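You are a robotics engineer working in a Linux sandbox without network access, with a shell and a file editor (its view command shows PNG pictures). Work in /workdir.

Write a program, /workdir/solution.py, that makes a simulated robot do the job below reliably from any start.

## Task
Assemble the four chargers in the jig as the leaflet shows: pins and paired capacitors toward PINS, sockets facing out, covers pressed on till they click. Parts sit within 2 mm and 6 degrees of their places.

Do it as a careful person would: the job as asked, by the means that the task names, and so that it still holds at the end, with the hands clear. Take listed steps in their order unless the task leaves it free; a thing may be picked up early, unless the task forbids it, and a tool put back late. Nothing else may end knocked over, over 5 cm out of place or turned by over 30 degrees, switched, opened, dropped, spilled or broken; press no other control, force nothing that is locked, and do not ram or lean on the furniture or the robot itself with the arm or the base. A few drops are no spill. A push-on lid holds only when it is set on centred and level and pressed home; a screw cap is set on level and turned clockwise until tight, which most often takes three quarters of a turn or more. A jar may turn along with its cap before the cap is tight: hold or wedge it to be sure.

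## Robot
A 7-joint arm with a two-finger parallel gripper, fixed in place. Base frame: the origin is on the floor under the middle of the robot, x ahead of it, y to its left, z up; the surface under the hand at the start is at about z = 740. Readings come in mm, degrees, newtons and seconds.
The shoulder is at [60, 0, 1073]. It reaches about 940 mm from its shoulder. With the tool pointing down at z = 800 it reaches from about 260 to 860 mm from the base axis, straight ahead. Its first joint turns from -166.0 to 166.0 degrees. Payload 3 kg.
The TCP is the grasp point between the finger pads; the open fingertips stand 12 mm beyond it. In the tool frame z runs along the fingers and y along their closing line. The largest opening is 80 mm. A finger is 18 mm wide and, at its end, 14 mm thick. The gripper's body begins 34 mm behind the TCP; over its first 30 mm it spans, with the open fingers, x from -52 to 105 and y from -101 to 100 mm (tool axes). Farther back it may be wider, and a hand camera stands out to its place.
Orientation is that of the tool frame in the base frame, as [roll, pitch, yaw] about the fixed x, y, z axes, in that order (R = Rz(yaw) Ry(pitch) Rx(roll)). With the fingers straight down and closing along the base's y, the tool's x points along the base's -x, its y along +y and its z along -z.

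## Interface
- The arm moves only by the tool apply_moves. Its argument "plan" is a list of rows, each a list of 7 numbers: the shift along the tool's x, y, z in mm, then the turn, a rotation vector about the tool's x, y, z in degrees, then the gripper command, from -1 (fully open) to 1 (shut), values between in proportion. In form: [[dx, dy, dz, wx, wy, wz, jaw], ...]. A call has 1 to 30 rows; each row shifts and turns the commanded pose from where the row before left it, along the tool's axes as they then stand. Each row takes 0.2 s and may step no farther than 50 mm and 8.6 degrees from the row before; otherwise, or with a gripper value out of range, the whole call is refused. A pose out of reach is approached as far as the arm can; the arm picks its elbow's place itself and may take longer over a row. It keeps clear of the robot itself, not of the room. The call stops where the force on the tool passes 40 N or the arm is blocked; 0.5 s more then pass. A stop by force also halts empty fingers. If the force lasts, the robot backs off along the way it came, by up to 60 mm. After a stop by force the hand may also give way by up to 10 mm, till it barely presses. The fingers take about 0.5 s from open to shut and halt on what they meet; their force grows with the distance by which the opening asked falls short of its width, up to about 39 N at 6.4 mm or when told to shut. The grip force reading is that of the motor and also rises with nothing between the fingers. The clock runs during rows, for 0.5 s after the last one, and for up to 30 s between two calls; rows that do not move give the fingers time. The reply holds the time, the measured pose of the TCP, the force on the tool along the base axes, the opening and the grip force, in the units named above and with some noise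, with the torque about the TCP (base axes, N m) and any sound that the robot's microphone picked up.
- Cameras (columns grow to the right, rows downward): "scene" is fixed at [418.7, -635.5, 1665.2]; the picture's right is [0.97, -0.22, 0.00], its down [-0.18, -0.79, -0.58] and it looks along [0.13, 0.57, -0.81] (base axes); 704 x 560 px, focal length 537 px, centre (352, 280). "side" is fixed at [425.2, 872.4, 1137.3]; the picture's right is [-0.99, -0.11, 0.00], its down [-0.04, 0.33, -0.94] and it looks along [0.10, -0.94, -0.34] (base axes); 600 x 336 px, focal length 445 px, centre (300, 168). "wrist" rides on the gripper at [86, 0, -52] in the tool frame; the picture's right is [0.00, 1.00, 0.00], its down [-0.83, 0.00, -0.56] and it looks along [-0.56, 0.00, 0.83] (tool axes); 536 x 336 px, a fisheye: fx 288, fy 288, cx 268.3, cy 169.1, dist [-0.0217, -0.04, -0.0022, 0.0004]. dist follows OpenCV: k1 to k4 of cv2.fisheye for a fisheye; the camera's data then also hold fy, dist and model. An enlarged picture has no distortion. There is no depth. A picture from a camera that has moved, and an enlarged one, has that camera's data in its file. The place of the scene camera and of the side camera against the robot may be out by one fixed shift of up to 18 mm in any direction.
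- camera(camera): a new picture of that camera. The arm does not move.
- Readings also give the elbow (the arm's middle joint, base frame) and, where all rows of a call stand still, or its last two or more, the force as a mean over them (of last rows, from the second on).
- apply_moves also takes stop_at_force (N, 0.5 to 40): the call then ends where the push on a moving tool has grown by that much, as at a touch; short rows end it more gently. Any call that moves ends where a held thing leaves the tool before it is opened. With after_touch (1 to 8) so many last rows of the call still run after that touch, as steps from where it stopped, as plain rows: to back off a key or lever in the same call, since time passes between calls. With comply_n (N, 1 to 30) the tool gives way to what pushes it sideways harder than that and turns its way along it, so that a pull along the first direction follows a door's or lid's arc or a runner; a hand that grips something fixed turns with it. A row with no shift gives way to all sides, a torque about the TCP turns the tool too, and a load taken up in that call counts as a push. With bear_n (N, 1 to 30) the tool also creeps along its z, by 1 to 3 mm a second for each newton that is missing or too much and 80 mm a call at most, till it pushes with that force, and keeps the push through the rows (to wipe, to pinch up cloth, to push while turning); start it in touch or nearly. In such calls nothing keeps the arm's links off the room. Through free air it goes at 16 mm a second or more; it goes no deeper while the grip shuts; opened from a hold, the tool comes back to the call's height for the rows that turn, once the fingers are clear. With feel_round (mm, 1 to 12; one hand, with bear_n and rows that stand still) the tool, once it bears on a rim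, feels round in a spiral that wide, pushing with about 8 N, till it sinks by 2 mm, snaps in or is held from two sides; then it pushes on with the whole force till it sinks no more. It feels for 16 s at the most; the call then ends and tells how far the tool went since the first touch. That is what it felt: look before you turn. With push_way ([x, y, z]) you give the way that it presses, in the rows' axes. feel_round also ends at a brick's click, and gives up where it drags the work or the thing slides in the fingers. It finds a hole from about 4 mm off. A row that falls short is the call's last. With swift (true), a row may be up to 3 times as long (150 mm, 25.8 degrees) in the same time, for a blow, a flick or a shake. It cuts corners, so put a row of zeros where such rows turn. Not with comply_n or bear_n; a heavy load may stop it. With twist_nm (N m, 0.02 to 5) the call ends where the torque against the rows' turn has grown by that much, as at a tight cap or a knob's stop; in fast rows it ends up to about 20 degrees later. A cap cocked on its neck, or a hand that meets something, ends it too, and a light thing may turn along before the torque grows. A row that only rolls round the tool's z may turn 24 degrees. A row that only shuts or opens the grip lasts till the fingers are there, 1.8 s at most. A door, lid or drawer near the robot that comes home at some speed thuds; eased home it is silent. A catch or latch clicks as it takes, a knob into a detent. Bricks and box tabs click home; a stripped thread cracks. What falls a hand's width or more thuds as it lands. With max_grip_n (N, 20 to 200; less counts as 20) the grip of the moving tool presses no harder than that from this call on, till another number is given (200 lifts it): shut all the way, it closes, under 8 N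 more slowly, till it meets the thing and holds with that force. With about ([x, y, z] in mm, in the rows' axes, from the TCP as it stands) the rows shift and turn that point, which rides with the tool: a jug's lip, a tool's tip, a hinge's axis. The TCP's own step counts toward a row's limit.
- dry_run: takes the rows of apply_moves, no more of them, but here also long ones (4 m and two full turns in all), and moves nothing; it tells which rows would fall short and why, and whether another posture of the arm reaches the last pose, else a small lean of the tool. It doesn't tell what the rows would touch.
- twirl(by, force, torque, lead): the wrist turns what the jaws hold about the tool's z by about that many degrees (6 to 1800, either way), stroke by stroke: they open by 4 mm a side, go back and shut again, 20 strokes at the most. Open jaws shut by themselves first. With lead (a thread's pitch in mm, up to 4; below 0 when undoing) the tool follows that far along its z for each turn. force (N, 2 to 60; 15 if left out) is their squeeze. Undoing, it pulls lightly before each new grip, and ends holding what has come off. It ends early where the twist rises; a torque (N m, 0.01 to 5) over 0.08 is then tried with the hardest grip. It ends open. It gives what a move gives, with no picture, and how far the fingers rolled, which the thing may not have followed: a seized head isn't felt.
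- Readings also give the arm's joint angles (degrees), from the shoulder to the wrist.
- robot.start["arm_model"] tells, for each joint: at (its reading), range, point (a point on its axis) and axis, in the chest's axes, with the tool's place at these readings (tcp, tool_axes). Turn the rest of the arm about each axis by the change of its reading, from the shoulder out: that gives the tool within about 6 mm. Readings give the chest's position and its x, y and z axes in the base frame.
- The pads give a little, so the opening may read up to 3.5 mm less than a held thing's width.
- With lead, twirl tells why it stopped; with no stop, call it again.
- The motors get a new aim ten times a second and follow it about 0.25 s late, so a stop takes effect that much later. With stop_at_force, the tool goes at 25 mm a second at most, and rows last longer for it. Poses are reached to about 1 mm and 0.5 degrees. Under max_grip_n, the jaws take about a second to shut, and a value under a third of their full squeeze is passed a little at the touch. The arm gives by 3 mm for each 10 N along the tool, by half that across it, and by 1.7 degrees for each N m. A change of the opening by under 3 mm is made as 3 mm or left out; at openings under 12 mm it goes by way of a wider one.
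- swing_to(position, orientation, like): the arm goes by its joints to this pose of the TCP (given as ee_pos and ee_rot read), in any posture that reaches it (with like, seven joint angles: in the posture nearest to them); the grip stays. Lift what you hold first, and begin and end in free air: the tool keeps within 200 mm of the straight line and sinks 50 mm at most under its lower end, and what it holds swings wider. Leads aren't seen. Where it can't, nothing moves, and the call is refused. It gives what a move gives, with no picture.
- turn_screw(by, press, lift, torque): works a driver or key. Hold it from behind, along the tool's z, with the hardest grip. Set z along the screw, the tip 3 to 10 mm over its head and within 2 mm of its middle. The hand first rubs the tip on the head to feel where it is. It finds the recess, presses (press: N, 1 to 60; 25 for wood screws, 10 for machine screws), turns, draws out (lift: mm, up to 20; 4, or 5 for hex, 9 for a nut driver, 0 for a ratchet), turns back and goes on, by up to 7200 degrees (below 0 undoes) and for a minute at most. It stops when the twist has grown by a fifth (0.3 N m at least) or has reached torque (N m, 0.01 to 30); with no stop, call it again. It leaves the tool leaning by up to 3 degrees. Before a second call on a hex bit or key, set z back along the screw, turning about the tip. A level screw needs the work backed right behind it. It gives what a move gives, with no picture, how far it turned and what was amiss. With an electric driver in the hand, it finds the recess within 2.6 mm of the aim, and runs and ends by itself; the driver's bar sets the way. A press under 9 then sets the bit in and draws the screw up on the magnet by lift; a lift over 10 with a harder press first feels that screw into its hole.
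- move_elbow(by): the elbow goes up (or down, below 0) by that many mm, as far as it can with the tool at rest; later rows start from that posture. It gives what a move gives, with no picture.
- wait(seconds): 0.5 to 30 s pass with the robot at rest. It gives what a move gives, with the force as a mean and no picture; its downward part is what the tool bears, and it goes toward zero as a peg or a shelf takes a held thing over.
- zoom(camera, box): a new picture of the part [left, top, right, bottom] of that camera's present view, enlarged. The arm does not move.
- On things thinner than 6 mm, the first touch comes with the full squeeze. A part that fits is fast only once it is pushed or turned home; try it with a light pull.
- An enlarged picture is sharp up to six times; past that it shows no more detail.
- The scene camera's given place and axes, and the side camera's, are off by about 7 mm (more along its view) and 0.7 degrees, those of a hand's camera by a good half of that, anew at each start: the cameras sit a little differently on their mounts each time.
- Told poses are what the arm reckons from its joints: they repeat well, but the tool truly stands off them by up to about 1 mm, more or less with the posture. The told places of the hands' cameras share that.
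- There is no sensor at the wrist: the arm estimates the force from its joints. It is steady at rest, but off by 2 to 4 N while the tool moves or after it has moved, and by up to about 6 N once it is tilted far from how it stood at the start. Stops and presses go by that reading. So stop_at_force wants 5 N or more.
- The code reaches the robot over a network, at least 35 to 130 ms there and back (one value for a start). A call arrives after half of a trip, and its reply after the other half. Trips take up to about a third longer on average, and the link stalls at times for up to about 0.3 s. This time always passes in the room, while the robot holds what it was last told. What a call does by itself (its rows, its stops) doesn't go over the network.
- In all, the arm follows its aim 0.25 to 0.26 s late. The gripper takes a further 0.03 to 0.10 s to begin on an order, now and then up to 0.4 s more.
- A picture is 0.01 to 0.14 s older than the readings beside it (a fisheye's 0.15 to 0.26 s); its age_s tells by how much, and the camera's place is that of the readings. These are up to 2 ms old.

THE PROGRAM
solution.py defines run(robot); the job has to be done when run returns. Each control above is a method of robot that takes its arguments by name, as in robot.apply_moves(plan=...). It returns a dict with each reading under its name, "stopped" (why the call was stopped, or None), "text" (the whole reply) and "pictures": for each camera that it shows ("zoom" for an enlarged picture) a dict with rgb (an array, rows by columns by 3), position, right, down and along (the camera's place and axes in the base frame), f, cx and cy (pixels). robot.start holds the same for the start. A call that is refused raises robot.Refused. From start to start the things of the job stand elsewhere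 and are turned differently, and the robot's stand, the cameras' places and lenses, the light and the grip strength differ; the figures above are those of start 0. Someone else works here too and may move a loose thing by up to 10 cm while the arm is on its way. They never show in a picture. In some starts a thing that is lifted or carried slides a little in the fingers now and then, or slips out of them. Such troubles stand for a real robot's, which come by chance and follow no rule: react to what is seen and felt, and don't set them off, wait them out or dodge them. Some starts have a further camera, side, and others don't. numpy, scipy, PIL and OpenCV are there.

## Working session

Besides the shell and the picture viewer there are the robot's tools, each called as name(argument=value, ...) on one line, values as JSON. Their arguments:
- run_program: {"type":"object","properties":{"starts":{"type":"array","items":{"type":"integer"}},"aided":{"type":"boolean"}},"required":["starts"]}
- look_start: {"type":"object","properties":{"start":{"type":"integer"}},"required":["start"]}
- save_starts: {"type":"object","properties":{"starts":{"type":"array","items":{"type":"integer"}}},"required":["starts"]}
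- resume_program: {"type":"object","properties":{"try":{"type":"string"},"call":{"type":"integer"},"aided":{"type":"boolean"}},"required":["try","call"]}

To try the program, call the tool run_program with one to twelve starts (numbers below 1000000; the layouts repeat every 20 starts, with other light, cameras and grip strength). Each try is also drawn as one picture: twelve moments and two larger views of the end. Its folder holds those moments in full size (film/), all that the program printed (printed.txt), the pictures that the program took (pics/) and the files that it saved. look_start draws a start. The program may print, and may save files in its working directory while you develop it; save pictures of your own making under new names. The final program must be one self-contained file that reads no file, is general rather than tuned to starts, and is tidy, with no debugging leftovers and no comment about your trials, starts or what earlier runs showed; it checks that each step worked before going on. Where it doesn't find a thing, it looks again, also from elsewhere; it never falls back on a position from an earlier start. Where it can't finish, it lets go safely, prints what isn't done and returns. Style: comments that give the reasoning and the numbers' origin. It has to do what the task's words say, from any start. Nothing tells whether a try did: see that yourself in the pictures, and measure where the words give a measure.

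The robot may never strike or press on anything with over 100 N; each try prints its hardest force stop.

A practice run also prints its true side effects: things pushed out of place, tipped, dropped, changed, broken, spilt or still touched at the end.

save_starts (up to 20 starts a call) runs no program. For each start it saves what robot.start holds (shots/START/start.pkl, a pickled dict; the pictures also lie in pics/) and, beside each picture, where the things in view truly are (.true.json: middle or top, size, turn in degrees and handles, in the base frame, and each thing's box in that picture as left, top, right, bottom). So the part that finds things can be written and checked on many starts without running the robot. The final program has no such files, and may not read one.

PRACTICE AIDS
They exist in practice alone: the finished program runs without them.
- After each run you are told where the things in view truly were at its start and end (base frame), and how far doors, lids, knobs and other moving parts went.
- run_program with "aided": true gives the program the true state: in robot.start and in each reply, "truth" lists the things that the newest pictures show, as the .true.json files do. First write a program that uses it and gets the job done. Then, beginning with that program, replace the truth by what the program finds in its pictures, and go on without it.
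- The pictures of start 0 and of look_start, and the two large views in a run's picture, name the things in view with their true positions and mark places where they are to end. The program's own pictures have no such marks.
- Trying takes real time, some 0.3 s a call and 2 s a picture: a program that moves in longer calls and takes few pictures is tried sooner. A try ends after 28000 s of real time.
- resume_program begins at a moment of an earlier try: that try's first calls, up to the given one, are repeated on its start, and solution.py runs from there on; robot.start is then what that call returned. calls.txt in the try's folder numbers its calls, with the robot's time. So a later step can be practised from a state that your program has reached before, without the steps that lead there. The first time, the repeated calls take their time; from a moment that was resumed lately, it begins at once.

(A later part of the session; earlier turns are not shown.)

View /workdir/pics/a.png

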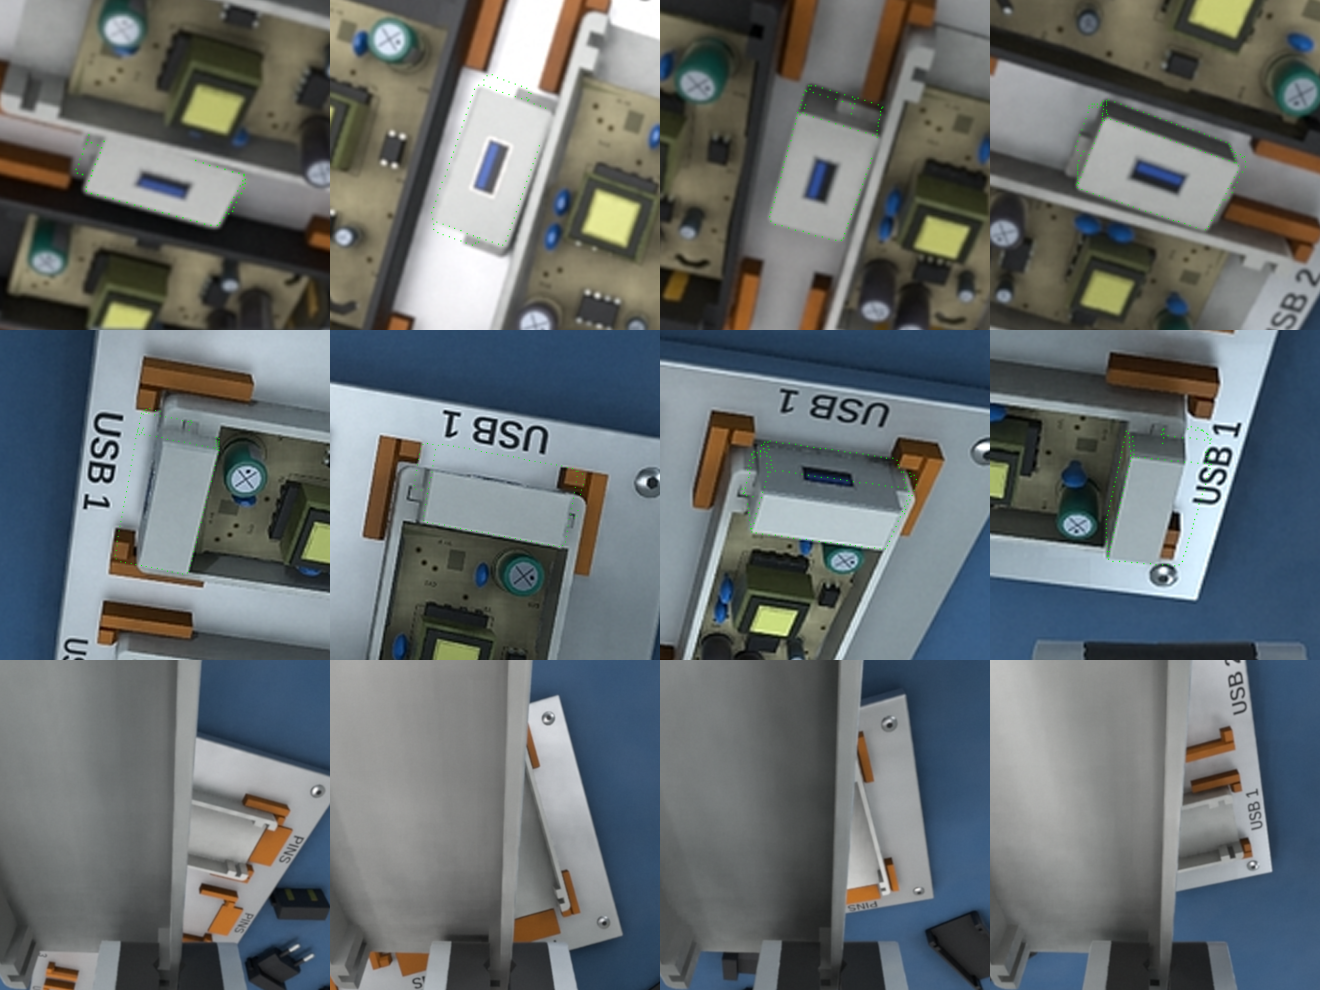

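```bash
cd /workdir/dev; ls; wc -l p*.py z*.py; cat p1_geom.py p2_models.py
```

```text
__pycache__
build.sh
cache
dims.py
e1.py
e2.py
e3.py
e4.py
e5.py
e6.py
e7.py
e8.py
ed.py
ends.py
env.py
hv.py
hv2.py
lib.py
m0.npy
meas.py
mont.py
mount0.npy
old
p1_geom.py
p2_models.py
p3_fit.py
p4_arm.py
p5_calib.py
p6_survey.py
p7_plan.py
p8_hunt.py
p9_job.py
rep.sh
t1.py
t10.py
t11.py
t12.py
t13.py
t14.log
t14.py
t15.py
t16.py
t2.py
t3.py
t4.py
t5.py
t6.py
t7.py
t8.py
t9.py
t_jig.py
t_parts.py
t_parts2.py
t_stats.py
tc.py
th.py
tp.py
tp_after.txt
tp_before.txt
tpr.py
tv.py
v025
v026
x1.py
x2.py
x3.py
x4.py
x5.py
x6.py
xh.py
xs.py
zdbg.py
zdrop.py
zflip.py
   222 p1_geom.py
   189 p2_models.py
   173 p3_fit.py
   184 p4_arm.py
    44 p5_calib.py
   233 p6_survey.py
   297 p7_plan.py
   150 p8_hunt.py
   494 p9_job.py
    88 zdbg.py
    23 zdrop.py
    22 zflip.py
  2119 total
"""Assembles four chargers in their jig."""
import collections
import contextlib
import functools
import itertools
import math

import cv2
import numpy as np
from numpy.lib.stride_tricks import sliding_window_view
from scipy import fft, ndimage, sparse
from scipy.spatial import ConvexHull, cKDTree
from scipy.spatial.transform import Rotation


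# ---------------------------------------------------------------------------
# Poses: 4 x 4 matrices, in mm and degrees
# ---------------------------------------------------------------------------

def turn(vector):
    return Rotation.from_rotvec(vector, degrees=True).as_matrix()


def turn_of(matrix):
    return Rotation.from_matrix(matrix[:3, :3]).as_rotvec(degrees=True)


def pose(place=(0, 0, 0), axes=None):
    out = np.eye(4)
    out[:3, 3] = place
    if axes is not None:
        out[:3, :3] = axes
    return out


def flat(x, y, z, yaw=0.0):
    """The pose of something that lies level."""
    return pose((x, y, z), turn((0, 0, yaw)))


def nudge(change):
    """A pose from three shifts and a rotation vector."""
    return pose(change[:3], turn(change[3:6]))


def inv(frame):
    return pose(-frame[:3, :3].T @ frame[:3, 3], frame[:3, :3].T)


def carry(frame, points):
    return np.asarray(points, float) @ frame[:3, :3].T + frame[:3, 3]


def yaw_of(frame):
    return math.degrees(math.atan2(frame[1, 0], frame[0, 0]))


def wrap(angle, period=360.0):
    return (angle + period / 2) % period - period / 2


def unit(vectors):
    return vectors / (np.linalg.norm(vectors, axis=-1, keepdims=True) + 1e-12)


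def norm(vector):
    return float(np.linalg.norm(vector))


def raised(frame, by):
    return flat(0, 0, by) @ frame


def apart(a, b):
    """The angle between two poses' axes."""
    return math.degrees(math.acos(np.clip(((a[:3, :3] * b[:3, :3]).sum() - 1) / 2, -1, 1)))


def between(a, b):
    """The angles between unit vectors."""
    return np.degrees(np.arccos(np.clip(np.sum(a * b, axis=-1), -1, 1)))


def swing(a, b):
    """The shortest turn from one direction to another, as a rotation vector."""
    axis = np.cross(a, b)
    return unit(axis) * math.degrees(math.atan2(norm(axis), np.dot(a, b)))


def directions(step):
    """Unit vectors spread evenly over the sphere, about step degrees apart, from straight up on."""
    count = int(4 * math.pi / math.radians(step) ** 2)
    z, around = 1 - 2 * np.arange(count) / count, np.arange(count) * math.pi * (3 - math.sqrt(5))
    return np.column_stack([np.sqrt(1 - z * z) * np.cos(around), np.sqrt(1 - z * z) * np.sin(around), z])


# ---------------------------------------------------------------------------
# Shapes: every thing is a union of convex solids
# ---------------------------------------------------------------------------

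# Rough RGB of each material. They only tell which way the colour steps across an edge.
BLUE, METAL, ORANGE = (55, 95, 135), (175, 185, 195), (150, 85, 30)
WHITE, BLACK, CARD = (165, 172, 175), (40, 43, 48), (160, 160, 120)
OLIVE, YELLOW, TEAL = (60, 72, 42), (200, 220, 130), (25, 95, 90)
ANY = (np.nan,) * 3


def rect(x0, x1, y0, y1, z):
    return [(x0, y0, z), (x1, y0, z), (x1, y1, z), (x0, y1, z)]


def level(outline, z):
    return [(x, y, z) for x, y in outline]


def loft(tone, *rings):
    """A convex solid through rings with the same number of corners."""
    return tone, np.array(rings, float)


def box(tone, x0, x1, y0, y1, z0, z1):
    return loft(tone, rect(x0, x1, y0, y1, z0), rect(x0, x1, y0, y1, z1))


def circle(a, b, radius):
    return [(a + radius * math.cos(t), b + radius * math.sin(t)) for t in np.arange(12) * math.pi / 6]


def post(tone, x, y, radius, z0, z1):
    return loft(tone, level(circle(x, y, radius), z0), level(circle(x, y, radius), z1))


def rod(tone, outline, x0, x1):
    """An outline in (y, z), drawn out along x."""
    return loft(tone, *[[(x, y, z) for y, z in outline] for x in (x0, x1)])


def mirrored(solids, *axes):
    """The solids together with their mirror images in each of the axes."""
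    for axis in axes:
        solids = solids + [(tone, rings * np.where(np.arange(3) == axis, -1, 1)) for tone, rings in solids]
    return solids


def moved(solids, frame):
    return [(tone, carry(frame, rings)) for tone, rings in solids]


class Shape:
    """Convex solids, with their faces for casting rays and their edges for matching pictures."""

    def __init__(self, solids):
        self.solids = solids
        self.tones = np.array([tone for tone, _ in solids], float)
        self.corners = [rings.reshape(-1, 3) for _, rings in solids]
        faces = [np.unique(ConvexHull(c).equations.round(4), axis=0) for c in self.corners]
        most = max(map(len, faces))
        self.faces = np.array([f[np.arange(most) % len(f)] for f in faces], np.float32)
        self.edges = np.concatenate([self.edges_of(rings) for _, rings in solids])
        every = np.concatenate(self.corners)
        self.low, self.high = every.min(0), every.max(0)
        self.middle = (self.low + self.high) / 2
        self.radius = norm(self.high - self.low) / 2

    @staticmethod
    def edges_of(rings):
        around = np.stack([rings, np.roll(rings, -1, axis=1)], axis=2).reshape(-1, 2, 3)
        along = np.stack([rings[:-1], rings[1:]], axis=2).reshape(-1, 2, 3)
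        return np.concatenate([around, along])

    def samples(self, spacing):
        """Points along the edges, with the edges' directions and the length each point stands for."""
        span = self.edges[:, 1] - self.edges[:, 0]
        length = np.linalg.norm(span, axis=1)
        count = np.where(length > 0.45 * spacing, np.maximum(1, np.round(length / spacing)), 0).astype(int)
        edge = np.repeat(np.arange(len(count)), count)
        share = (np.arange(len(edge)) - np.repeat(np.cumsum(count) - count, count) + 0.5) / count[edge]
        return self.edges[edge, 0] + span[edge] * share[:, None], unit(span[edge]), length[edge] / count[edge]


def skin(solids):
    """Points all over these solids, at most 1 mm apart."""
    points = [np.zeros((0, 3))]
    for _, rings in solids:
        corners = rings.reshape(-1, 3)
        for triangle in corners[ConvexHull(corners).simplices]:
            sides = np.linalg.norm(np.roll(triangle, 1, 0) - np.roll(triangle, 2, 0), axis=1)
            a, b, c = np.roll(triangle, -sides.argmax(), 0)
            s, t = np.meshgrid(*[np.linspace(0, 1, 2 + int(norm(end - a))) for end in (b, c)])
            inside = s + t < 1.001
            points.append(a + np.outer(s[inside], b - a) + np.outer(t[inside], c - a))
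    return np.vstack(points)


def cast(bodies, origin, rays):
    """First hit of each unit ray on a list of (shape, pose): distance, face normal and tone."""
    depth = np.full(len(rays), np.inf)
    normal = np.zeros((len(rays), 3))
    tone = np.full((len(rays), 3), np.nan)
    for shape, frame in bodies:
        start = carry(inv(frame), origin)
        local = (rays @ frame[:3, :3]).astype(np.float32)
        for faces, corners, colour in zip(shape.faces, shape.corners, shape.tones):
            # Only the rays that pass the solid's bounding ball are cut with its faces.
            middle = corners.mean(0)
            reach = np.linalg.norm(corners - middle, axis=1).max()
            near = np.flatnonzero(norm(middle - start) ** 2 - (local @ (middle - start)) ** 2 < reach ** 2 + 1)
            if not len(near):
                continue
            slope = local[near] @ faces[:, :3].T
            cut = -(faces[:, :3] @ start + faces[:, 3]) / np.where(abs(slope) < 1e-9, 1e-9, slope)
            enter = np.where(slope <= -1e-9, cut, -np.inf)
            first = enter.max(1)
            hit = (first < np.where(slope > -1e-9, cut, np.inf).min(1)) & (first > 0) & (first < depth[near])
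            depth[near[hit]] = first[hit]
            face = faces[enter[hit].argmax(1), :3]
            normal[near[hit]] = face @ frame[:3, :3].T
            # An underside lies in shadow or, as on a board, has another colour.
            tone[near[hit]] = np.where(face[:, 2:] < -0.9, ANY, colour)
    return depth, normal, tone


# ---------------------------------------------------------------------------
# The parts, the jig and the hand. All sizes were measured in close pictures of the parts.
# A part's frame stands under it, with x toward PINS once it is in its place.
# ---------------------------------------------------------------------------

PLATE = 10.0                                # the jig plate's thickness
NESTS = (108.0, 36.0, -36.0, -108.0)        # y of nests 1 to 4, on a 72 mm pitch
FLOOR, RIM = 2.6, 14.0                      # heights of a shell's floor and of its walls
SLOT = 45.6                                 # the slots for a block's tabs, from a shell's middle
LIP = 4.0                                   # how far a cover's lips reach into the shell
FINGERTIP = 12.0                            # beyond the TCP


def wall_outline(inner):
    """A side wall of a shell or cover from above; the outer corners have a 3 mm radius."""
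    return [(-51.9, inner), (51.9, inner), (51.1, 22.1), (49, 22.95), (-49, 22.95), (-51.1, 22.1)]


def shell_solids(tone):
    wall = loft(tone, level(wall_outline(20.4), 0.6), level(wall_outline(20.4), RIM))
    ribs = [box(tone, 38.7, 43.87, 17.35, 20.5, 1, RIM), box(tone, 47.33, 52, 17.35, 20.5, 1, RIM)]
    return mirrored([wall] + mirrored(ribs, 0), 1) + [box(tone, -52, 52, -20.4, 20.4, 0.2, FLOOR)]


def cover_solids(tone):
    def top(inset, z):
        quarter = np.array([(52 - inset, 20), (51.1 - 0.7 * inset, 22.1 - 0.7 * inset), (49, 22.95 - inset)])
        half = np.vstack([quarter, quarter[::-1] * (-1, 1)])
        return level(np.vstack([half, -half]), z)

    side = [loft(tone, level(wall_outline(20.4), LIP), level(wall_outline(20.4), 12)),
            box(tone, -38, 38, 18.6, 20.2, 0, 12)] + mirrored([box(tone, 47.3, 52, 17.3, 20.5, LIP, 12)], 0)
    return mirrored(side, 1) + [loft(tone, top(0, 11.4), top(0, 13.3), top(0.7, 14))]


def block_solids(tone):
    """What pin and socket blocks share: a body with a tab at each end, bevelled below."""
    body = loft(tone, rect(-6.1, 6.1, -16.2, 16.2, 0), rect(-6.4, 6.4, -17, 17, 1), rect(-6.4, 6.4, -17, 17, 18),
                rect(-6.2, 6.2, -16.4, 16.4, 18.7))
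    tabs = loft(tone, rect(-0.8, 0.8, -19.2, 19.2, 0), rect(-1.53, 1.53, -20.08, 20.08, 1),
                rect(-1.53, 1.53, -20.08, 20.08, 11.35))
    return [body, tabs]


def flat_pin_solids(z):
    """The pins' sides mirror whatever lies round them, so only their bright upper edges are modelled, at height z."""
    return block_solids(WHITE) + mirrored([box(METAL, 6, 22.2, 5.6, 7.1, z - 0.2, z + 0.2)], 1)


def round_pin_solids():
    plug = rod(BLACK, [(-17.7, 7), (-12.5, 0.1), (12.5, 0.1), (17.7, 7), (12.5, 14), (-12.5, 14)], 6.3, 24.4)
    pin = [rod(BLACK, circle(9.5, 7, 1.9), 24, 34), rod(ANY, circle(9.5, 7, 2), 34, 42.5)]
    return block_solids(BLACK) + [plug] + mirrored(pin, 1)


TRANSFORMER = flat(-7.85, -3.2, 0, -2.4)    # on the board


def board_solids():
    taper = [(-11, -18.95), (-3, -18.95), (19, -18.4), (38, -18.4), (38, 18.4), (19, 18.4), (-3, 18.95), (-11, 18.95)]
    card = [loft(CARD, level(taper, 1.6), level(taper, 2.9)), box(CARD, -38, -11, -18.95, 18.95, 1.6, 2.9)]
    ears = [box(CARD, x0, x1, -20, 20, 1.6, 2.9) for x0, x1 in ((-38, -35), (-11, -5), (37.3, 38))]
    transformer = [box(BLACK, -10, 9, -8, 8, 2.9, 5.6), box(OLIVE, -7.6, 7.6, -8.9, 8.9, 5.6, 14.4),
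                   box(BLACK, -7.3, 7.3, -8.1, 8.1, 14, 16.3), box(YELLOW, -5.3, 5.3, -5.3, 5.3, 16, 17.4)]
    cans = [post(BLACK, 27.05, -1.76, 4.75, 2.9, 18.2), post(BLACK, 21.0, -12.76, 4.75, 2.9, 18.2),
            post(TEAL, -31.3, 9.77, 4.75, 2.9, 15.8)]
    return card + ears + moved(transformer, TRANSFORMER) + cans


def small_components():
    """The board's chips, disc capacitors and other low parts, and the solder joints that it stands on."""
    return [box(ANY, -37, 37, -18, 18, 2.9, 6.5), box(ANY, -14, 2, -17, -13, 6, 10.5), box(ANY, -33, -25, -2, 2, 6, 10.5),
            box(ANY, 28, 34, -14, -8, 6, 9), post(ANY, 15.5, 9.6, 3, 6, 10.5), box(ANY, -34, 34, -15, 15, 0, 1.6)]


def jig_solids():
    """The jig, from the plate's top under the middle of the row of nests."""
    bar = rod(ORANGE, [(23.5, 0), (29, 0), (29, 6.8), (25, 6.8), (23.5, 4.8)], 32.05, 57.9)
    end = loft(ORANGE, rect(52.5, 57.9, 18.5, 26, 0), rect(52.5, 57.9, 18.5, 26, 4.8), rect(54, 57.9, 18.5, 26, 6.8))
    nest = mirrored([bar, end], 0, 1) + [box(ORANGE, 53.1, 68.85, -14.85, 14.85, 0, 2.1)]
    return [s for y in NESTS for s in moved(nest, flat(0, y, 0))] + [box(METAL, -69.5, 81.5, -159.3, 159.3, -PLATE, 0)]


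def fingers(width):
    """The two fingers at this opening, in the tool frame; above its tip a finger slants outward."""
    y = width / 2
    tip = box(ANY, -10, 10, y + 0.7, y + 15, -10, FINGERTIP + 0.8)
    shank = loft(ANY, rect(-13, 13, y + 13, y + 30, -36), rect(-10, 10, y + 6, y + 16, -6))
    return Shape(mirrored([tip, shank], 1))


def patch(x0, x1, y0, y1, z, pitch):
    """Points on a rectangle and on its mirror image in y."""
    xs, ys = [np.linspace(a, b, 2 + int((b - a) / pitch)) for a, b in ((x0, x1), (y0, y1))]
    return [(x, side * y, z) for x in xs for y in ys for side in (1, -1)]


# Points on the shut fingers, and on the rest of the hand with its camera, in the tool frame.
FINGERS = np.array(patch(-9, 9, 0.01, 14, FINGERTIP, 3.5) + patch(-9, 9, 0.01, 14, 5, 6) + patch(-9, 9, 0.01, 14, -3, 6)
                   + patch(-11, 11, 9, 23, -18, 12))
HAND = np.array(patch(-27, 27, 9, 101, -34, 18) + patch(-34, 34, 9, 101, -60, 30) + patch(-54, -30, 9, 30, -48, 25)
                + patch(72, 112, 0, 16, -40, 20) + patch(40, 112, 0, 16, -75, 25) + patch(-55, 55, 25, 55, -110, 55)
                + [point for z in range(-80, -221, -20) for point in level(circle(0, 0, 55), z)])


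def finger_points(opening):
    """FINGERS at an opening, or at each of an array of openings."""
    return FINGERS + np.multiply.outer(np.divide(opening, 2), np.sign(FINGERS) * (0, 1, 0))


def hand_pose(place, heading, pitch=0.0, roll=0.0):
    """The tool pointing down, its camera looking toward heading; pitch > 0 lifts the camera."""
    return pose(place, turn((0, 0, heading)) @ np.diag([-1.0, 1, -1]) @ turn((roll, 0, 0)) @ turn((0, pitch, 0)))


# Where a part is held to be put in, the jaws shutting along its y: the middle of the grip, its
# width, and the heights of the fingertips and of the top of what they hold.
Handle = collections.namedtuple("Handle", "x y width tips top")

UP = np.array([0.0, 0.0, 1.0])


class Kind:
    """A kind of part.

    seat: its pose in the shell; entry: how far over that it first meets it. clutter: solids that
    are in the fingers' way but neither serve as a grip nor show as edges. upturned: its solids as they
    show when it lies upside down.
    """

    def __init__(self, name, role, solids, seat, entry, handle, clutter=(), upturned=None):
        self.name, self.role = name, role
        self.shape, self.upturned = Shape(solids), Shape(upturned or solids)
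        self.seat, self.entry, self.handle = seat, entry, handle
        self.skin, self.clutter = skin(solids), skin(clutter)
        whole = np.vstack(self.shape.corners + [rings.reshape(-1, 3) for _, rings in clutter])
        self.hull = whole[ConvexHull(whole).vertices]
        self.either_way = role in ("shell", "cover")
        # Against the table's blue, white parts are 1.05 times as bright or more, black ones under 0.8.
        self.brightness = {WHITE: (0.85, 9), BLACK: (0, 1.05), CARD: (0, 9)}[solids[0][0]]

    def body(self, frame):
        return self.upturned if frame[2, 2] < -0.3 else self.shape, frame

    def half_turn(self, axis):
        """Half a turn about its own x, y or z (0, 1, 2) that leaves it where it is."""
        core = pose(self.shape.middle * UP)
        return core @ pose(axes=turn(180 * np.eye(3)[axis])) @ inv(core)


# Boards and blocks end up between the shell's walls, so they are held by what stays above the rim:
# 14 - 2.6 = 11.4 mm over their feet, and 0.5 mm to spare.
DEPTH = RIM - FLOOR
BY_ENDS = Handle(0, 0, 34, DEPTH + 0.5, 18.7)
BY_TRANSFORMER = Handle(*TRANSFORMER[:2, 3], 17.8, DEPTH + 0.5, 17.4)
TONES = {"white": WHITE, "black": BLACK}
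SHELLS = {colour: Kind(colour + " shell", "shell", shell_solids(tone), np.eye(4), 6.8, Handle(0, 0, 46, 3, RIM))
          for colour, tone in TONES.items()}
BOARDS = dict.fromkeys(TONES, Kind("board", "board", board_solids(), flat(0, 0, FLOOR), DEPTH - 1.6, BY_TRANSFORMER,
                                   small_components()))
PINS = {"white": Kind("flat pin block", "pins", flat_pin_solids(12.8), flat(SLOT, 0, FLOOR), DEPTH, BY_ENDS,
                      mirrored([box(ANY, 6, 22.2, 5.6, 7.1, 6.5, 13)], 1), flat_pin_solids(6.7)),
        "black": Kind("round pin block", "pins", round_pin_solids(), flat(SLOT, 0, FLOOR), DEPTH, BY_ENDS)}
SOCKETS = {colour: Kind(colour + " socket block", "socket", block_solids(tone), flat(-SLOT, 0, FLOOR), DEPTH, BY_ENDS)
           for colour, tone in TONES.items()}
# A cover's lips pass the tops of the blocks, 21.3 mm up, 11.3 mm before it is home.
COVERS = {colour: Kind(colour + " cover", "cover", cover_solids(tone), flat(0, 0, RIM - LIP), 11.3,
                       Handle(0, 0, 46, LIP + 1.5, RIM)) for colour, tone in TONES.items()}
JIG = Shape(jig_solids())

# The leaflet: white chargers with flat pins in nests 1 and 2, black ones with round pins in 3 and 4;
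# steps 2 to 6 put in all shells, then all boards, pin blocks, socket blocks and covers.
COLOURS = ("white", "white", "black", "black")
STEPS = (SHELLS, BOARDS, PINS, SOCKETS, COVERS)


class Part:
    def __init__(self, kind, frame):
        self.kind, self.frame = kind, frame

    @property
    def body(self):
        return self.kind.body(self.frame)

    @property
    def middle(self):
        return carry(self.frame, self.kind.shape.middle)
```

```bash
cd /workdir/dev; cat p3_fit.py p4_arm.py
```

```text
# ---------------------------------------------------------------------------
# Pictures, and fitting a shape's edges to them
# ---------------------------------------------------------------------------

class View:
    """An enlarged (so undistorted) picture with the pose of its camera."""

    def __init__(self, picture, mount, hand):
        self.rgb = np.ascontiguousarray(picture["rgb"])
        self.hand = hand                                                  # the fingers, which hide things
        self.f = picture["f"]
        self.centre = np.array([picture["cx"], picture["cy"]]) - 0.5      # as an array index
        u, _, v = np.linalg.svd(np.column_stack([picture[k] for k in ("right", "down", "along")]))
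        self.told = pose(picture["position"], u @ v)
        self.frame = self.told @ mount
        self.soft = cv2.GaussianBlur(self.rgb.astype(np.float32), (0, 0), 0.8)

    @property
    def place(self):
        return self.frame[:3, 3]

    def project(self, points):
        local = carry(inv(self.frame), points)
        return self.centre + self.f * local[..., :2] / np.maximum(local[..., 2:], 1e-3)

    def rays(self, pixels):
        xy = (np.asarray(pixels, float) - self.centre) / self.f
        return unit(np.concatenate([xy, np.ones_like(xy[..., :1])], axis=-1) @ self.frame[:3, :3].T)

    def on_level(self, pixels, z):
        rays = self.rays(pixels)
        return self.place + rays * (z - self.place[2]) / np.minimum(rays[..., 2:], -1e-3)

    def holds(self, pixels, margin=2):
        size = np.array(self.rgb.shape[1::-1])
        return ((pixels > margin) & (pixels < size - 1 - margin)).all(axis=-1)

    def pick(self, image, pixels):
        """The image's values at a two-dimensional array of pixels."""
        return cv2.remap(image, pixels.astype(np.float32), None, cv2.INTER_LINEAR, borderMode=cv2.BORDER_REPLICATE)

    def grain(self, point):
        """Millimetres to a pixel at this point."""
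        return carry(inv(self.frame), point)[2] / self.f


def visible_edges(eye, points, along, bodies, ground):
    """Which of these edge points show from the eye, the direction across each, and its colour step.

    Rays just left and right of a point tell whether it is hidden, and whether depth, slope or
    material changes there at all.
    """
    sight = points - eye
    distance = np.linalg.norm(sight, axis=1)
    across = np.cross(along, sight / distance[:, None])
    oblique = np.linalg.norm(across, axis=1) > 0.3
    across = unit(across)
    (d0, n0, t0), (d1, n1, t1) = [cast(bodies, eye, unit(sight + s * across)) for s in (-0.08, 0.08)]
    t0[np.isinf(d0)], t1[np.isinf(d1)] = ground, ground
    d0, d1 = np.minimum(d0, 1e4), np.minimum(d1, 1e4)
    step = np.nan_to_num(t1 - t0)
    coloured = np.linalg.norm(step, axis=1) > 45
    real = coloured | (abs(d0 - d1) > 1.5) | ((n0 * n1).sum(1) < 0.8)
    return oblique & real & (abs(np.minimum(d0, d1) - distance) < 0.6), across, unit(step) * coloured[:, None]


class Edges:
    """For each visible edge point of a shape, the strongest colour steps found across it."""

    def __init__(self, view, shape, frame, others, ground, reach):
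        self.view = view
        self.grain = grain = view.grain(carry(frame, shape.middle))
        self.spacing = max(1.5, 7 * grain)
        points, along, length = shape.samples(self.spacing)
        points, along = carry(frame, points), along @ frame[:3, :3].T
        inside = view.holds(view.project(points), 4)
        points, along, length = points[inside], along[inside], length[inside]
        shown, across, step = visible_edges(view.place, points, along, [(shape, frame), view.hand, *others], ground)
        points, along, length, step = points[shown], along[shown], length[shown], step[shown]
        self.points, self.across = points, across[shown]
        self.offset, self.strength = np.zeros((2, len(points), 4))
        if not len(points):
            return
        pace = 0.7 * grain
        offsets = np.arange(-int(reach / pace) - 3, int(reach / pace) + 4) * pace
        line = self.points[:, None] + offsets[:, None] * self.across[:, None]
        sideways = (along * length[:, None])[:, None]
        profile = np.mean([view.pick(view.soft, view.project(line + s * sideways))
                           for s in (-0.36, -0.18, 0, 0.18, 0.36)], axis=0)
        slope = np.gradient(profile, axis=1) / 0.7
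        signed = np.maximum(0, np.einsum("nkc,nc->nk", slope, step))
        rise = np.where(step.any(1)[:, None], signed, np.linalg.norm(slope, axis=2))
        before, here, after = rise[:, :-2], rise[:, 1:-1], rise[:, 2:]
        # Steps between dark faces are small, so each is weighed against the brightness around it.
        peaks = np.where((here > before) & (here >= after), here, 0) * 8 / np.sqrt(profile[:, 1:-1].mean(2) + 4)
        exact = offsets[1:-1] + pace * (after - before) / (2 * np.maximum(2 * here - before - after, 1e-6))
        best = np.argsort(-peaks, axis=1)[:, :4]
        height = np.take_along_axis(peaks, best, 1)
        self.offset = np.where(height > 0, np.take_along_axis(exact, best, 1), 0)
        # Steps under about 4 levels a pixel may be grain or soft shadow; faint neighbours of a strong
        # step count for less.
        self.strength = height ** 2 / (height ** 2 + 16) * np.sqrt(height / (height[:, :1] + 1e-6))

    def slopes(self, frame):
        """How far each point moves across its edge for each of the six changes of nudge() to frame."""
        arm = np.cross(self.points - frame[:3, 3], self.across) * math.pi / 180
        return np.hstack([self.across @ frame[:3, :3], arm @ frame[:3, :3]])


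SCATTER = np.random.default_rng(0).normal(size=(1500, 6))


def agreement(miss, strength, width):
    return strength * np.exp(-0.5 * (miss / width) ** 2)


def settle(slopes, offset, strength, change, prior, spread, widths):
    """Least squares on the nearest steps, with an ever narrower tolerance and a pull to the prior."""
    rows = np.arange(len(slopes))
    for width in widths:
        score = agreement(offset - (slopes @ change)[:, None], strength, width)
        nearest = score.argmax(1)
        # Neighbouring points share their errors, so each counts as if it were 0.5 mm off.
        weight = score[rows, nearest] / 0.5 ** 2
        normal = slopes.T @ (slopes * weight[:, None]) + np.diag(1 / spread ** 2)
        change = np.linalg.solve(normal, slopes.T @ (weight * offset[rows, nearest]) + prior / spread ** 2)
    return change


# support: the share of the expected edges that the pictures show. evidence: the length of those found
# less that of those missed, which lets a shape with more edges win over a plainer one that also fits.
Match = collections.namedtuple("Match", "frame support evidence")

SEEN = 0.42         # a shape at its true pose has 0.5 to 0.9 support, at a wrong one under 0.4


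def fit(views, shape, frame, spread, others=(), ground=ANY, pivot=None):
    """The pose near frame at which the shape's edges lie best on the pictures' edges.

    spread: how far off frame may be, along and about the axes of pivot, or else its own.
    """
    spread = np.array(spread, float)
    first = pivot = frame if pivot is None else pivot
    riding = inv(pivot) @ frame
    lever = np.r_[1, 1, 1, np.full(3, math.radians(1) * shape.radius * 0.7)]
    for stage in range(3):
        reach = min(7.0, 1.0 + 1.6 * norm(spread * lever)) if stage == 0 else 1.3
        found = [Edges(view, shape, frame, others, ground, reach) for view in views]
        slopes = np.concatenate([e.slopes(pivot) for e in found])
        if len(slopes) < 12:
            return Match(frame, 0.0, 0.0)
        offset = np.concatenate([e.offset for e in found])
        strength = np.concatenate([e.strength for e in found])
        fine = max(0.15, 0.8 * min(e.grain for e in found))
        back = inv(pivot) @ first
        prior = np.r_[back[:3, 3], turn_of(back)]
        starts, width = np.zeros((1, 6)), 2.5 * fine
        if stage == 0:
            # Many starts keep the fit off the wrong one of two parallel edges.
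            width = max(width, 0.3 * (spread * lever).max())
            some = slice(None, None, 1 + len(slopes) // 250)
            miss = offset[some][None] - (SCATTER * spread @ slopes[some].T)[..., None]
            ranks = np.argsort(-agreement(miss, strength[some], width).max(2).sum(1))
            starts = np.vstack([starts, SCATTER[ranks[:10]] * spread])
        ends = [settle(slopes, offset, strength, s, prior, spread, np.geomspace(width, fine, 8)) for s in starts]
        scores = [agreement(offset - (slopes @ e)[:, None], strength, 2 * fine).max(1).mean() for e in ends]
        change, support = ends[int(np.argmax(scores))], max(scores)
        pivot = pivot @ nudge(change)
        frame = pivot @ riding
    length = sum(len(e.points) * e.spacing for e in found) / len(views)
    return Match(frame, float(support), float((support - 0.43) * length))


# ---------------------------------------------------------------------------
# The arm
# ---------------------------------------------------------------------------

class Trouble(Exception):
    """A step went wrong."""


def told_pose(reply):
    return pose(reply["ee_pos"], Rotation.from_euler("xyz", reply["ee_rot"], degrees=True).as_matrix())


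def backed(tool, by):
    """The tool drawn back along its fingers."""
    return tool @ flat(0, 0, -by)


def withdrawn(tool):
    """The tool clear of what it has let go of: drawn back, and lifted even where it points level."""
    return raised(backed(tool, 45), max(0, 10 + 45 * tool[2, 2]))


class Arm:
    """Moves the tool through poses in the base frame, and takes pictures with its camera."""

    def __init__(self, robot):
        self.robot = robot
        self.reply = robot.start
        self.tool = told_pose(self.reply)       # as measured
        self.aim = self.tool                    # as commanded
        self.came_from = self.tool              # before the last call
        self.opening = 80.0
        self.lens = robot.start["pictures"]["wrist"]
        axes = np.column_stack([self.lens[k] for k in ("right", "down", "along")])
        self.eye = inv(self.tool) @ pose(self.lens["position"], axes)
        self.mount = np.eye(4)                  # the camera's true pose against its told one
        self.shoulder = np.add(robot.start["chest position"], robot.start["arm_model"]["point"][1])
        self.sounds = ""
        self.bumped = False                     # whether it has met something where it expected free air

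    @property
    def width(self):
        return self.reply["width"]

    def bearing(self, place):
        return math.degrees(math.atan2(place[1] - self.shoulder[1], place[0] - self.shoulder[0]))

    def split(self, frame):
        """A tool pose as bearing, distance and height from the shoulder, then lean and heading from there.

        The last joint lets the heading run from 119 degrees right of the arm's bearing to 209 left
        of it. Counting it within that range makes every turn go the way that the joint allows.
        """
        bearing = self.bearing(frame[:3, 3])
        local = flat(0, 0, 0, -bearing) @ pose(-self.shoulder) @ frame
        lean = swing(-UP, local[:3, 2])
        heading = 45 + wrap(yaw_of(turn(-lean) @ local[:3, :3]) + 180 - 45)
        return np.array([bearing, local[0, 3], local[2, 3], lean[0], lean[1], heading])

    def join(self, numbers):
        bearing, distance, height, sideways, inward, heading = numbers
        return (flat(*self.shoulder, bearing) @ pose((distance, 0, height), turn((sideways, inward, 0)))
                @ hand_pose((0, 0, 0), heading))

    def path(self, start, end, step):
        """Poses from start to end, in an arc round the robot and at most 7.5 degrees apart."""
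        a, b = self.split(start), self.split(end)
        change = b - a
        length = norm((math.radians(change[0]) * max(a[1], b[1]), change[1], change[2]))
        count = max(1, math.ceil(max(length / step, (norm(change[3:5]) + abs(change[5] + change[0])) / 7.5)))
        return [self.join(a + change * k / count) for k in range(1, count + 1)]

    def wrist(self, frame):
        """The wrist's centre: by the arm's model 207 mm behind the TCP and 88 mm off the tool's axis."""
        axis = frame[:3, 2]
        flange = frame[:3, 3] - 207 * axis
        inward = self.shoulder - flange
        return flange + 88 * unit(inward - (inward @ axis) * axis)

    def strain(self, frame):
        """A price for how near a tool pose is to what the arm cannot do; from 100 on it cannot.

        Upper arm and forearm are 327 and 393 mm long, and the forearm's axis dips 12 degrees under its chord.
        """
        axis, wrist = frame[:3, 2], self.wrist(frame) - self.shoulder
        stretch = norm(wrist)
        corner = math.acos(np.clip((393 ** 2 + stretch ** 2 - 327 ** 2) / (2 * 393 * stretch), -1, 1))
        dip = -math.asin(wrist[2] / stretch) + corner + math.radians(12)
        forearm = np.r_[unit(wrist[:2]) * math.cos(dip), -math.sin(dip)]
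        # With the tool in line with the forearm the wrist loses an axis, and it bends back by 33 degrees at most.
        bend = math.degrees(math.acos(np.clip(forearm @ axis, -1, 1)))
        back = math.degrees(math.asin(np.r_[unit(wrist[:2]) * math.sin(dip), math.cos(dip)] @ axis))
        # A tool that leans far to the side swings the elbow out and down.
        sideways, _, heading = self.split(frame)[3:]
        return (np.interp(stretch, (200, 235, 695, 708, 714, 718), (100, 0, 0, 4, 14, 100))
                + np.interp(bend, (0, 8, 16, 25), (40, 14, 3, 0)) + np.interp(back, (0, 22, 30), (0, 20, 100))
                + np.interp(abs(sideways), (30, 60, 80), (0, 15, 100))
                + np.interp(heading, (-119, -112, -95, 185, 202, 209), (100, 8, 0, 0, 8, 100)))

    def note(self, reply):
        self.reply, self.came_from, self.tool = reply, self.tool, told_pose(reply)
        self.sounds += str(reply.get("heard", ""))

    def move(self, *targets, step=40.0, opening=None, rest=0, **options):
        """Goes through the targets and stays for rest rows. Tells whether it got there unstopped."""
        if opening is not None:
            self.opening = opening
        poses = [self.aim]
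        for target in targets:
            poses += self.path(poses[-1], target, step)
        poses += [poses[-1]] * rest
        for first in range(1, len(poses), 30):
            rows = []
            for goal in poses[first:first + 30]:
                # The robot rounds each row, so what is rounded off here is made up in the next.
                change = inv(self.aim) @ goal
                row = np.r_[change[:3, 3].round(1), turn_of(change).round(2)]
                self.aim = self.aim @ nudge(row)
                rows.append(row.tolist() + [1 - self.opening / 40])
            self.note(self.robot.apply_moves(plan=rows, **options))
            if self.reply["stopped"] or "out of reach" in self.reply["text"]:
                self.aim = self.tool
                return False
        return True

    def go(self, *targets, **options):
        """A move through free air, where nothing should stop it."""
        if not self.move(*targets, **options):
            self.bumped |= "force" in str(self.reply["stopped"])
            raise Trouble("the arm was stopped: %s" % (self.reply["stopped"] or "out of reach"))
        # Friction accounts for 1 mm between aim and tool; more than that is a slip in the reckoning.
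        if norm(self.tool[:3, 3] - self.aim[:3, 3]) > 2 or apart(self.aim, self.tool) > 0.8:
            self.aim = self.tool

    def set_opening(self, opening):
        self.move(opening=opening, rest=3)

    def steer(self, home, way, heights):
        """Comes in to way(home, height) for these heights, and gives the aim that brings the tool to home itself.

        Friction in the joints leaves the tool up to 1 mm off its aim. Taking out 0.6 of that at each
        height closes in on the line without hunting round it.
        """
        aim = home
        for height in heights:
            self.go(way(aim, height), step=15, rest=1)
            shift = way(home, height)[:3, 3] - self.tool[:3, 3]
            twist = turn_of(home @ inv(self.tool))
            aim = pose(aim[:3, 3] + 0.6 * shift * (abs(shift) > 0.2), turn(0.6 * twist * (abs(twist) > 0.15)) @ aim[:3, :3])
        return aim

    def viewing(self, point, heading, pitch, distance):
        """The tool's pose at which the camera looks straight at the point from this distance."""
        camera = hand_pose((0, 0, 0), heading, pitch) @ self.eye
        return hand_pose(point - camera[:3, 3] - distance * camera[:3, 2], heading, pitch)

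    def lookout(self, bearing, distance, z, heading, pitch):
        """The tool's pose with the camera at this place round the shoulder; heading counts from the bearing."""
        return self.viewing(carry(flat(*self.shoulder[:2], z, bearing), (distance, 0, 0)), bearing + heading, pitch, 0)

    def fisheye(self, points):
        """Where points fall in the hand camera's plain picture."""
        local = carry(inv(self.tool @ self.eye @ self.mount), points)
        angle = np.arctan2(np.linalg.norm(local[:, :2], axis=1), local[:, 2])
        bent = angle * (1 + sum(k * angle ** (2 * n + 2) for n, k in enumerate(self.lens["dist"])))
        return (self.lens["cx"], self.lens["cy"]) + unit(local[:, :2]) * bent[:, None] * self.lens["f"]

    def look(self, points):
        """An enlarged picture of the part of the hand camera's view that holds these points."""
        pixels = self.fisheye(np.asarray(points, float))
        size = np.array(self.lens["rgb"].shape[1::-1])
        low = np.clip(pixels.min(0), 0, size - 60)
        return self.zoom(*low, *np.clip(pixels.max(0), low + 60, size))

    def zoom(self, *corners):
        reply = self.robot.zoom(camera="wrist", box=[int(v) for v in corners])
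        return View(reply["pictures"]["zoom"], self.mount, (fingers(self.width), self.tool))


def box_round(shape, frame, margin):
    low, high = shape.low - (margin, margin, 0), shape.high + (margin, margin, 0)
    return carry(frame, list(itertools.product(*zip(low, high))))
```

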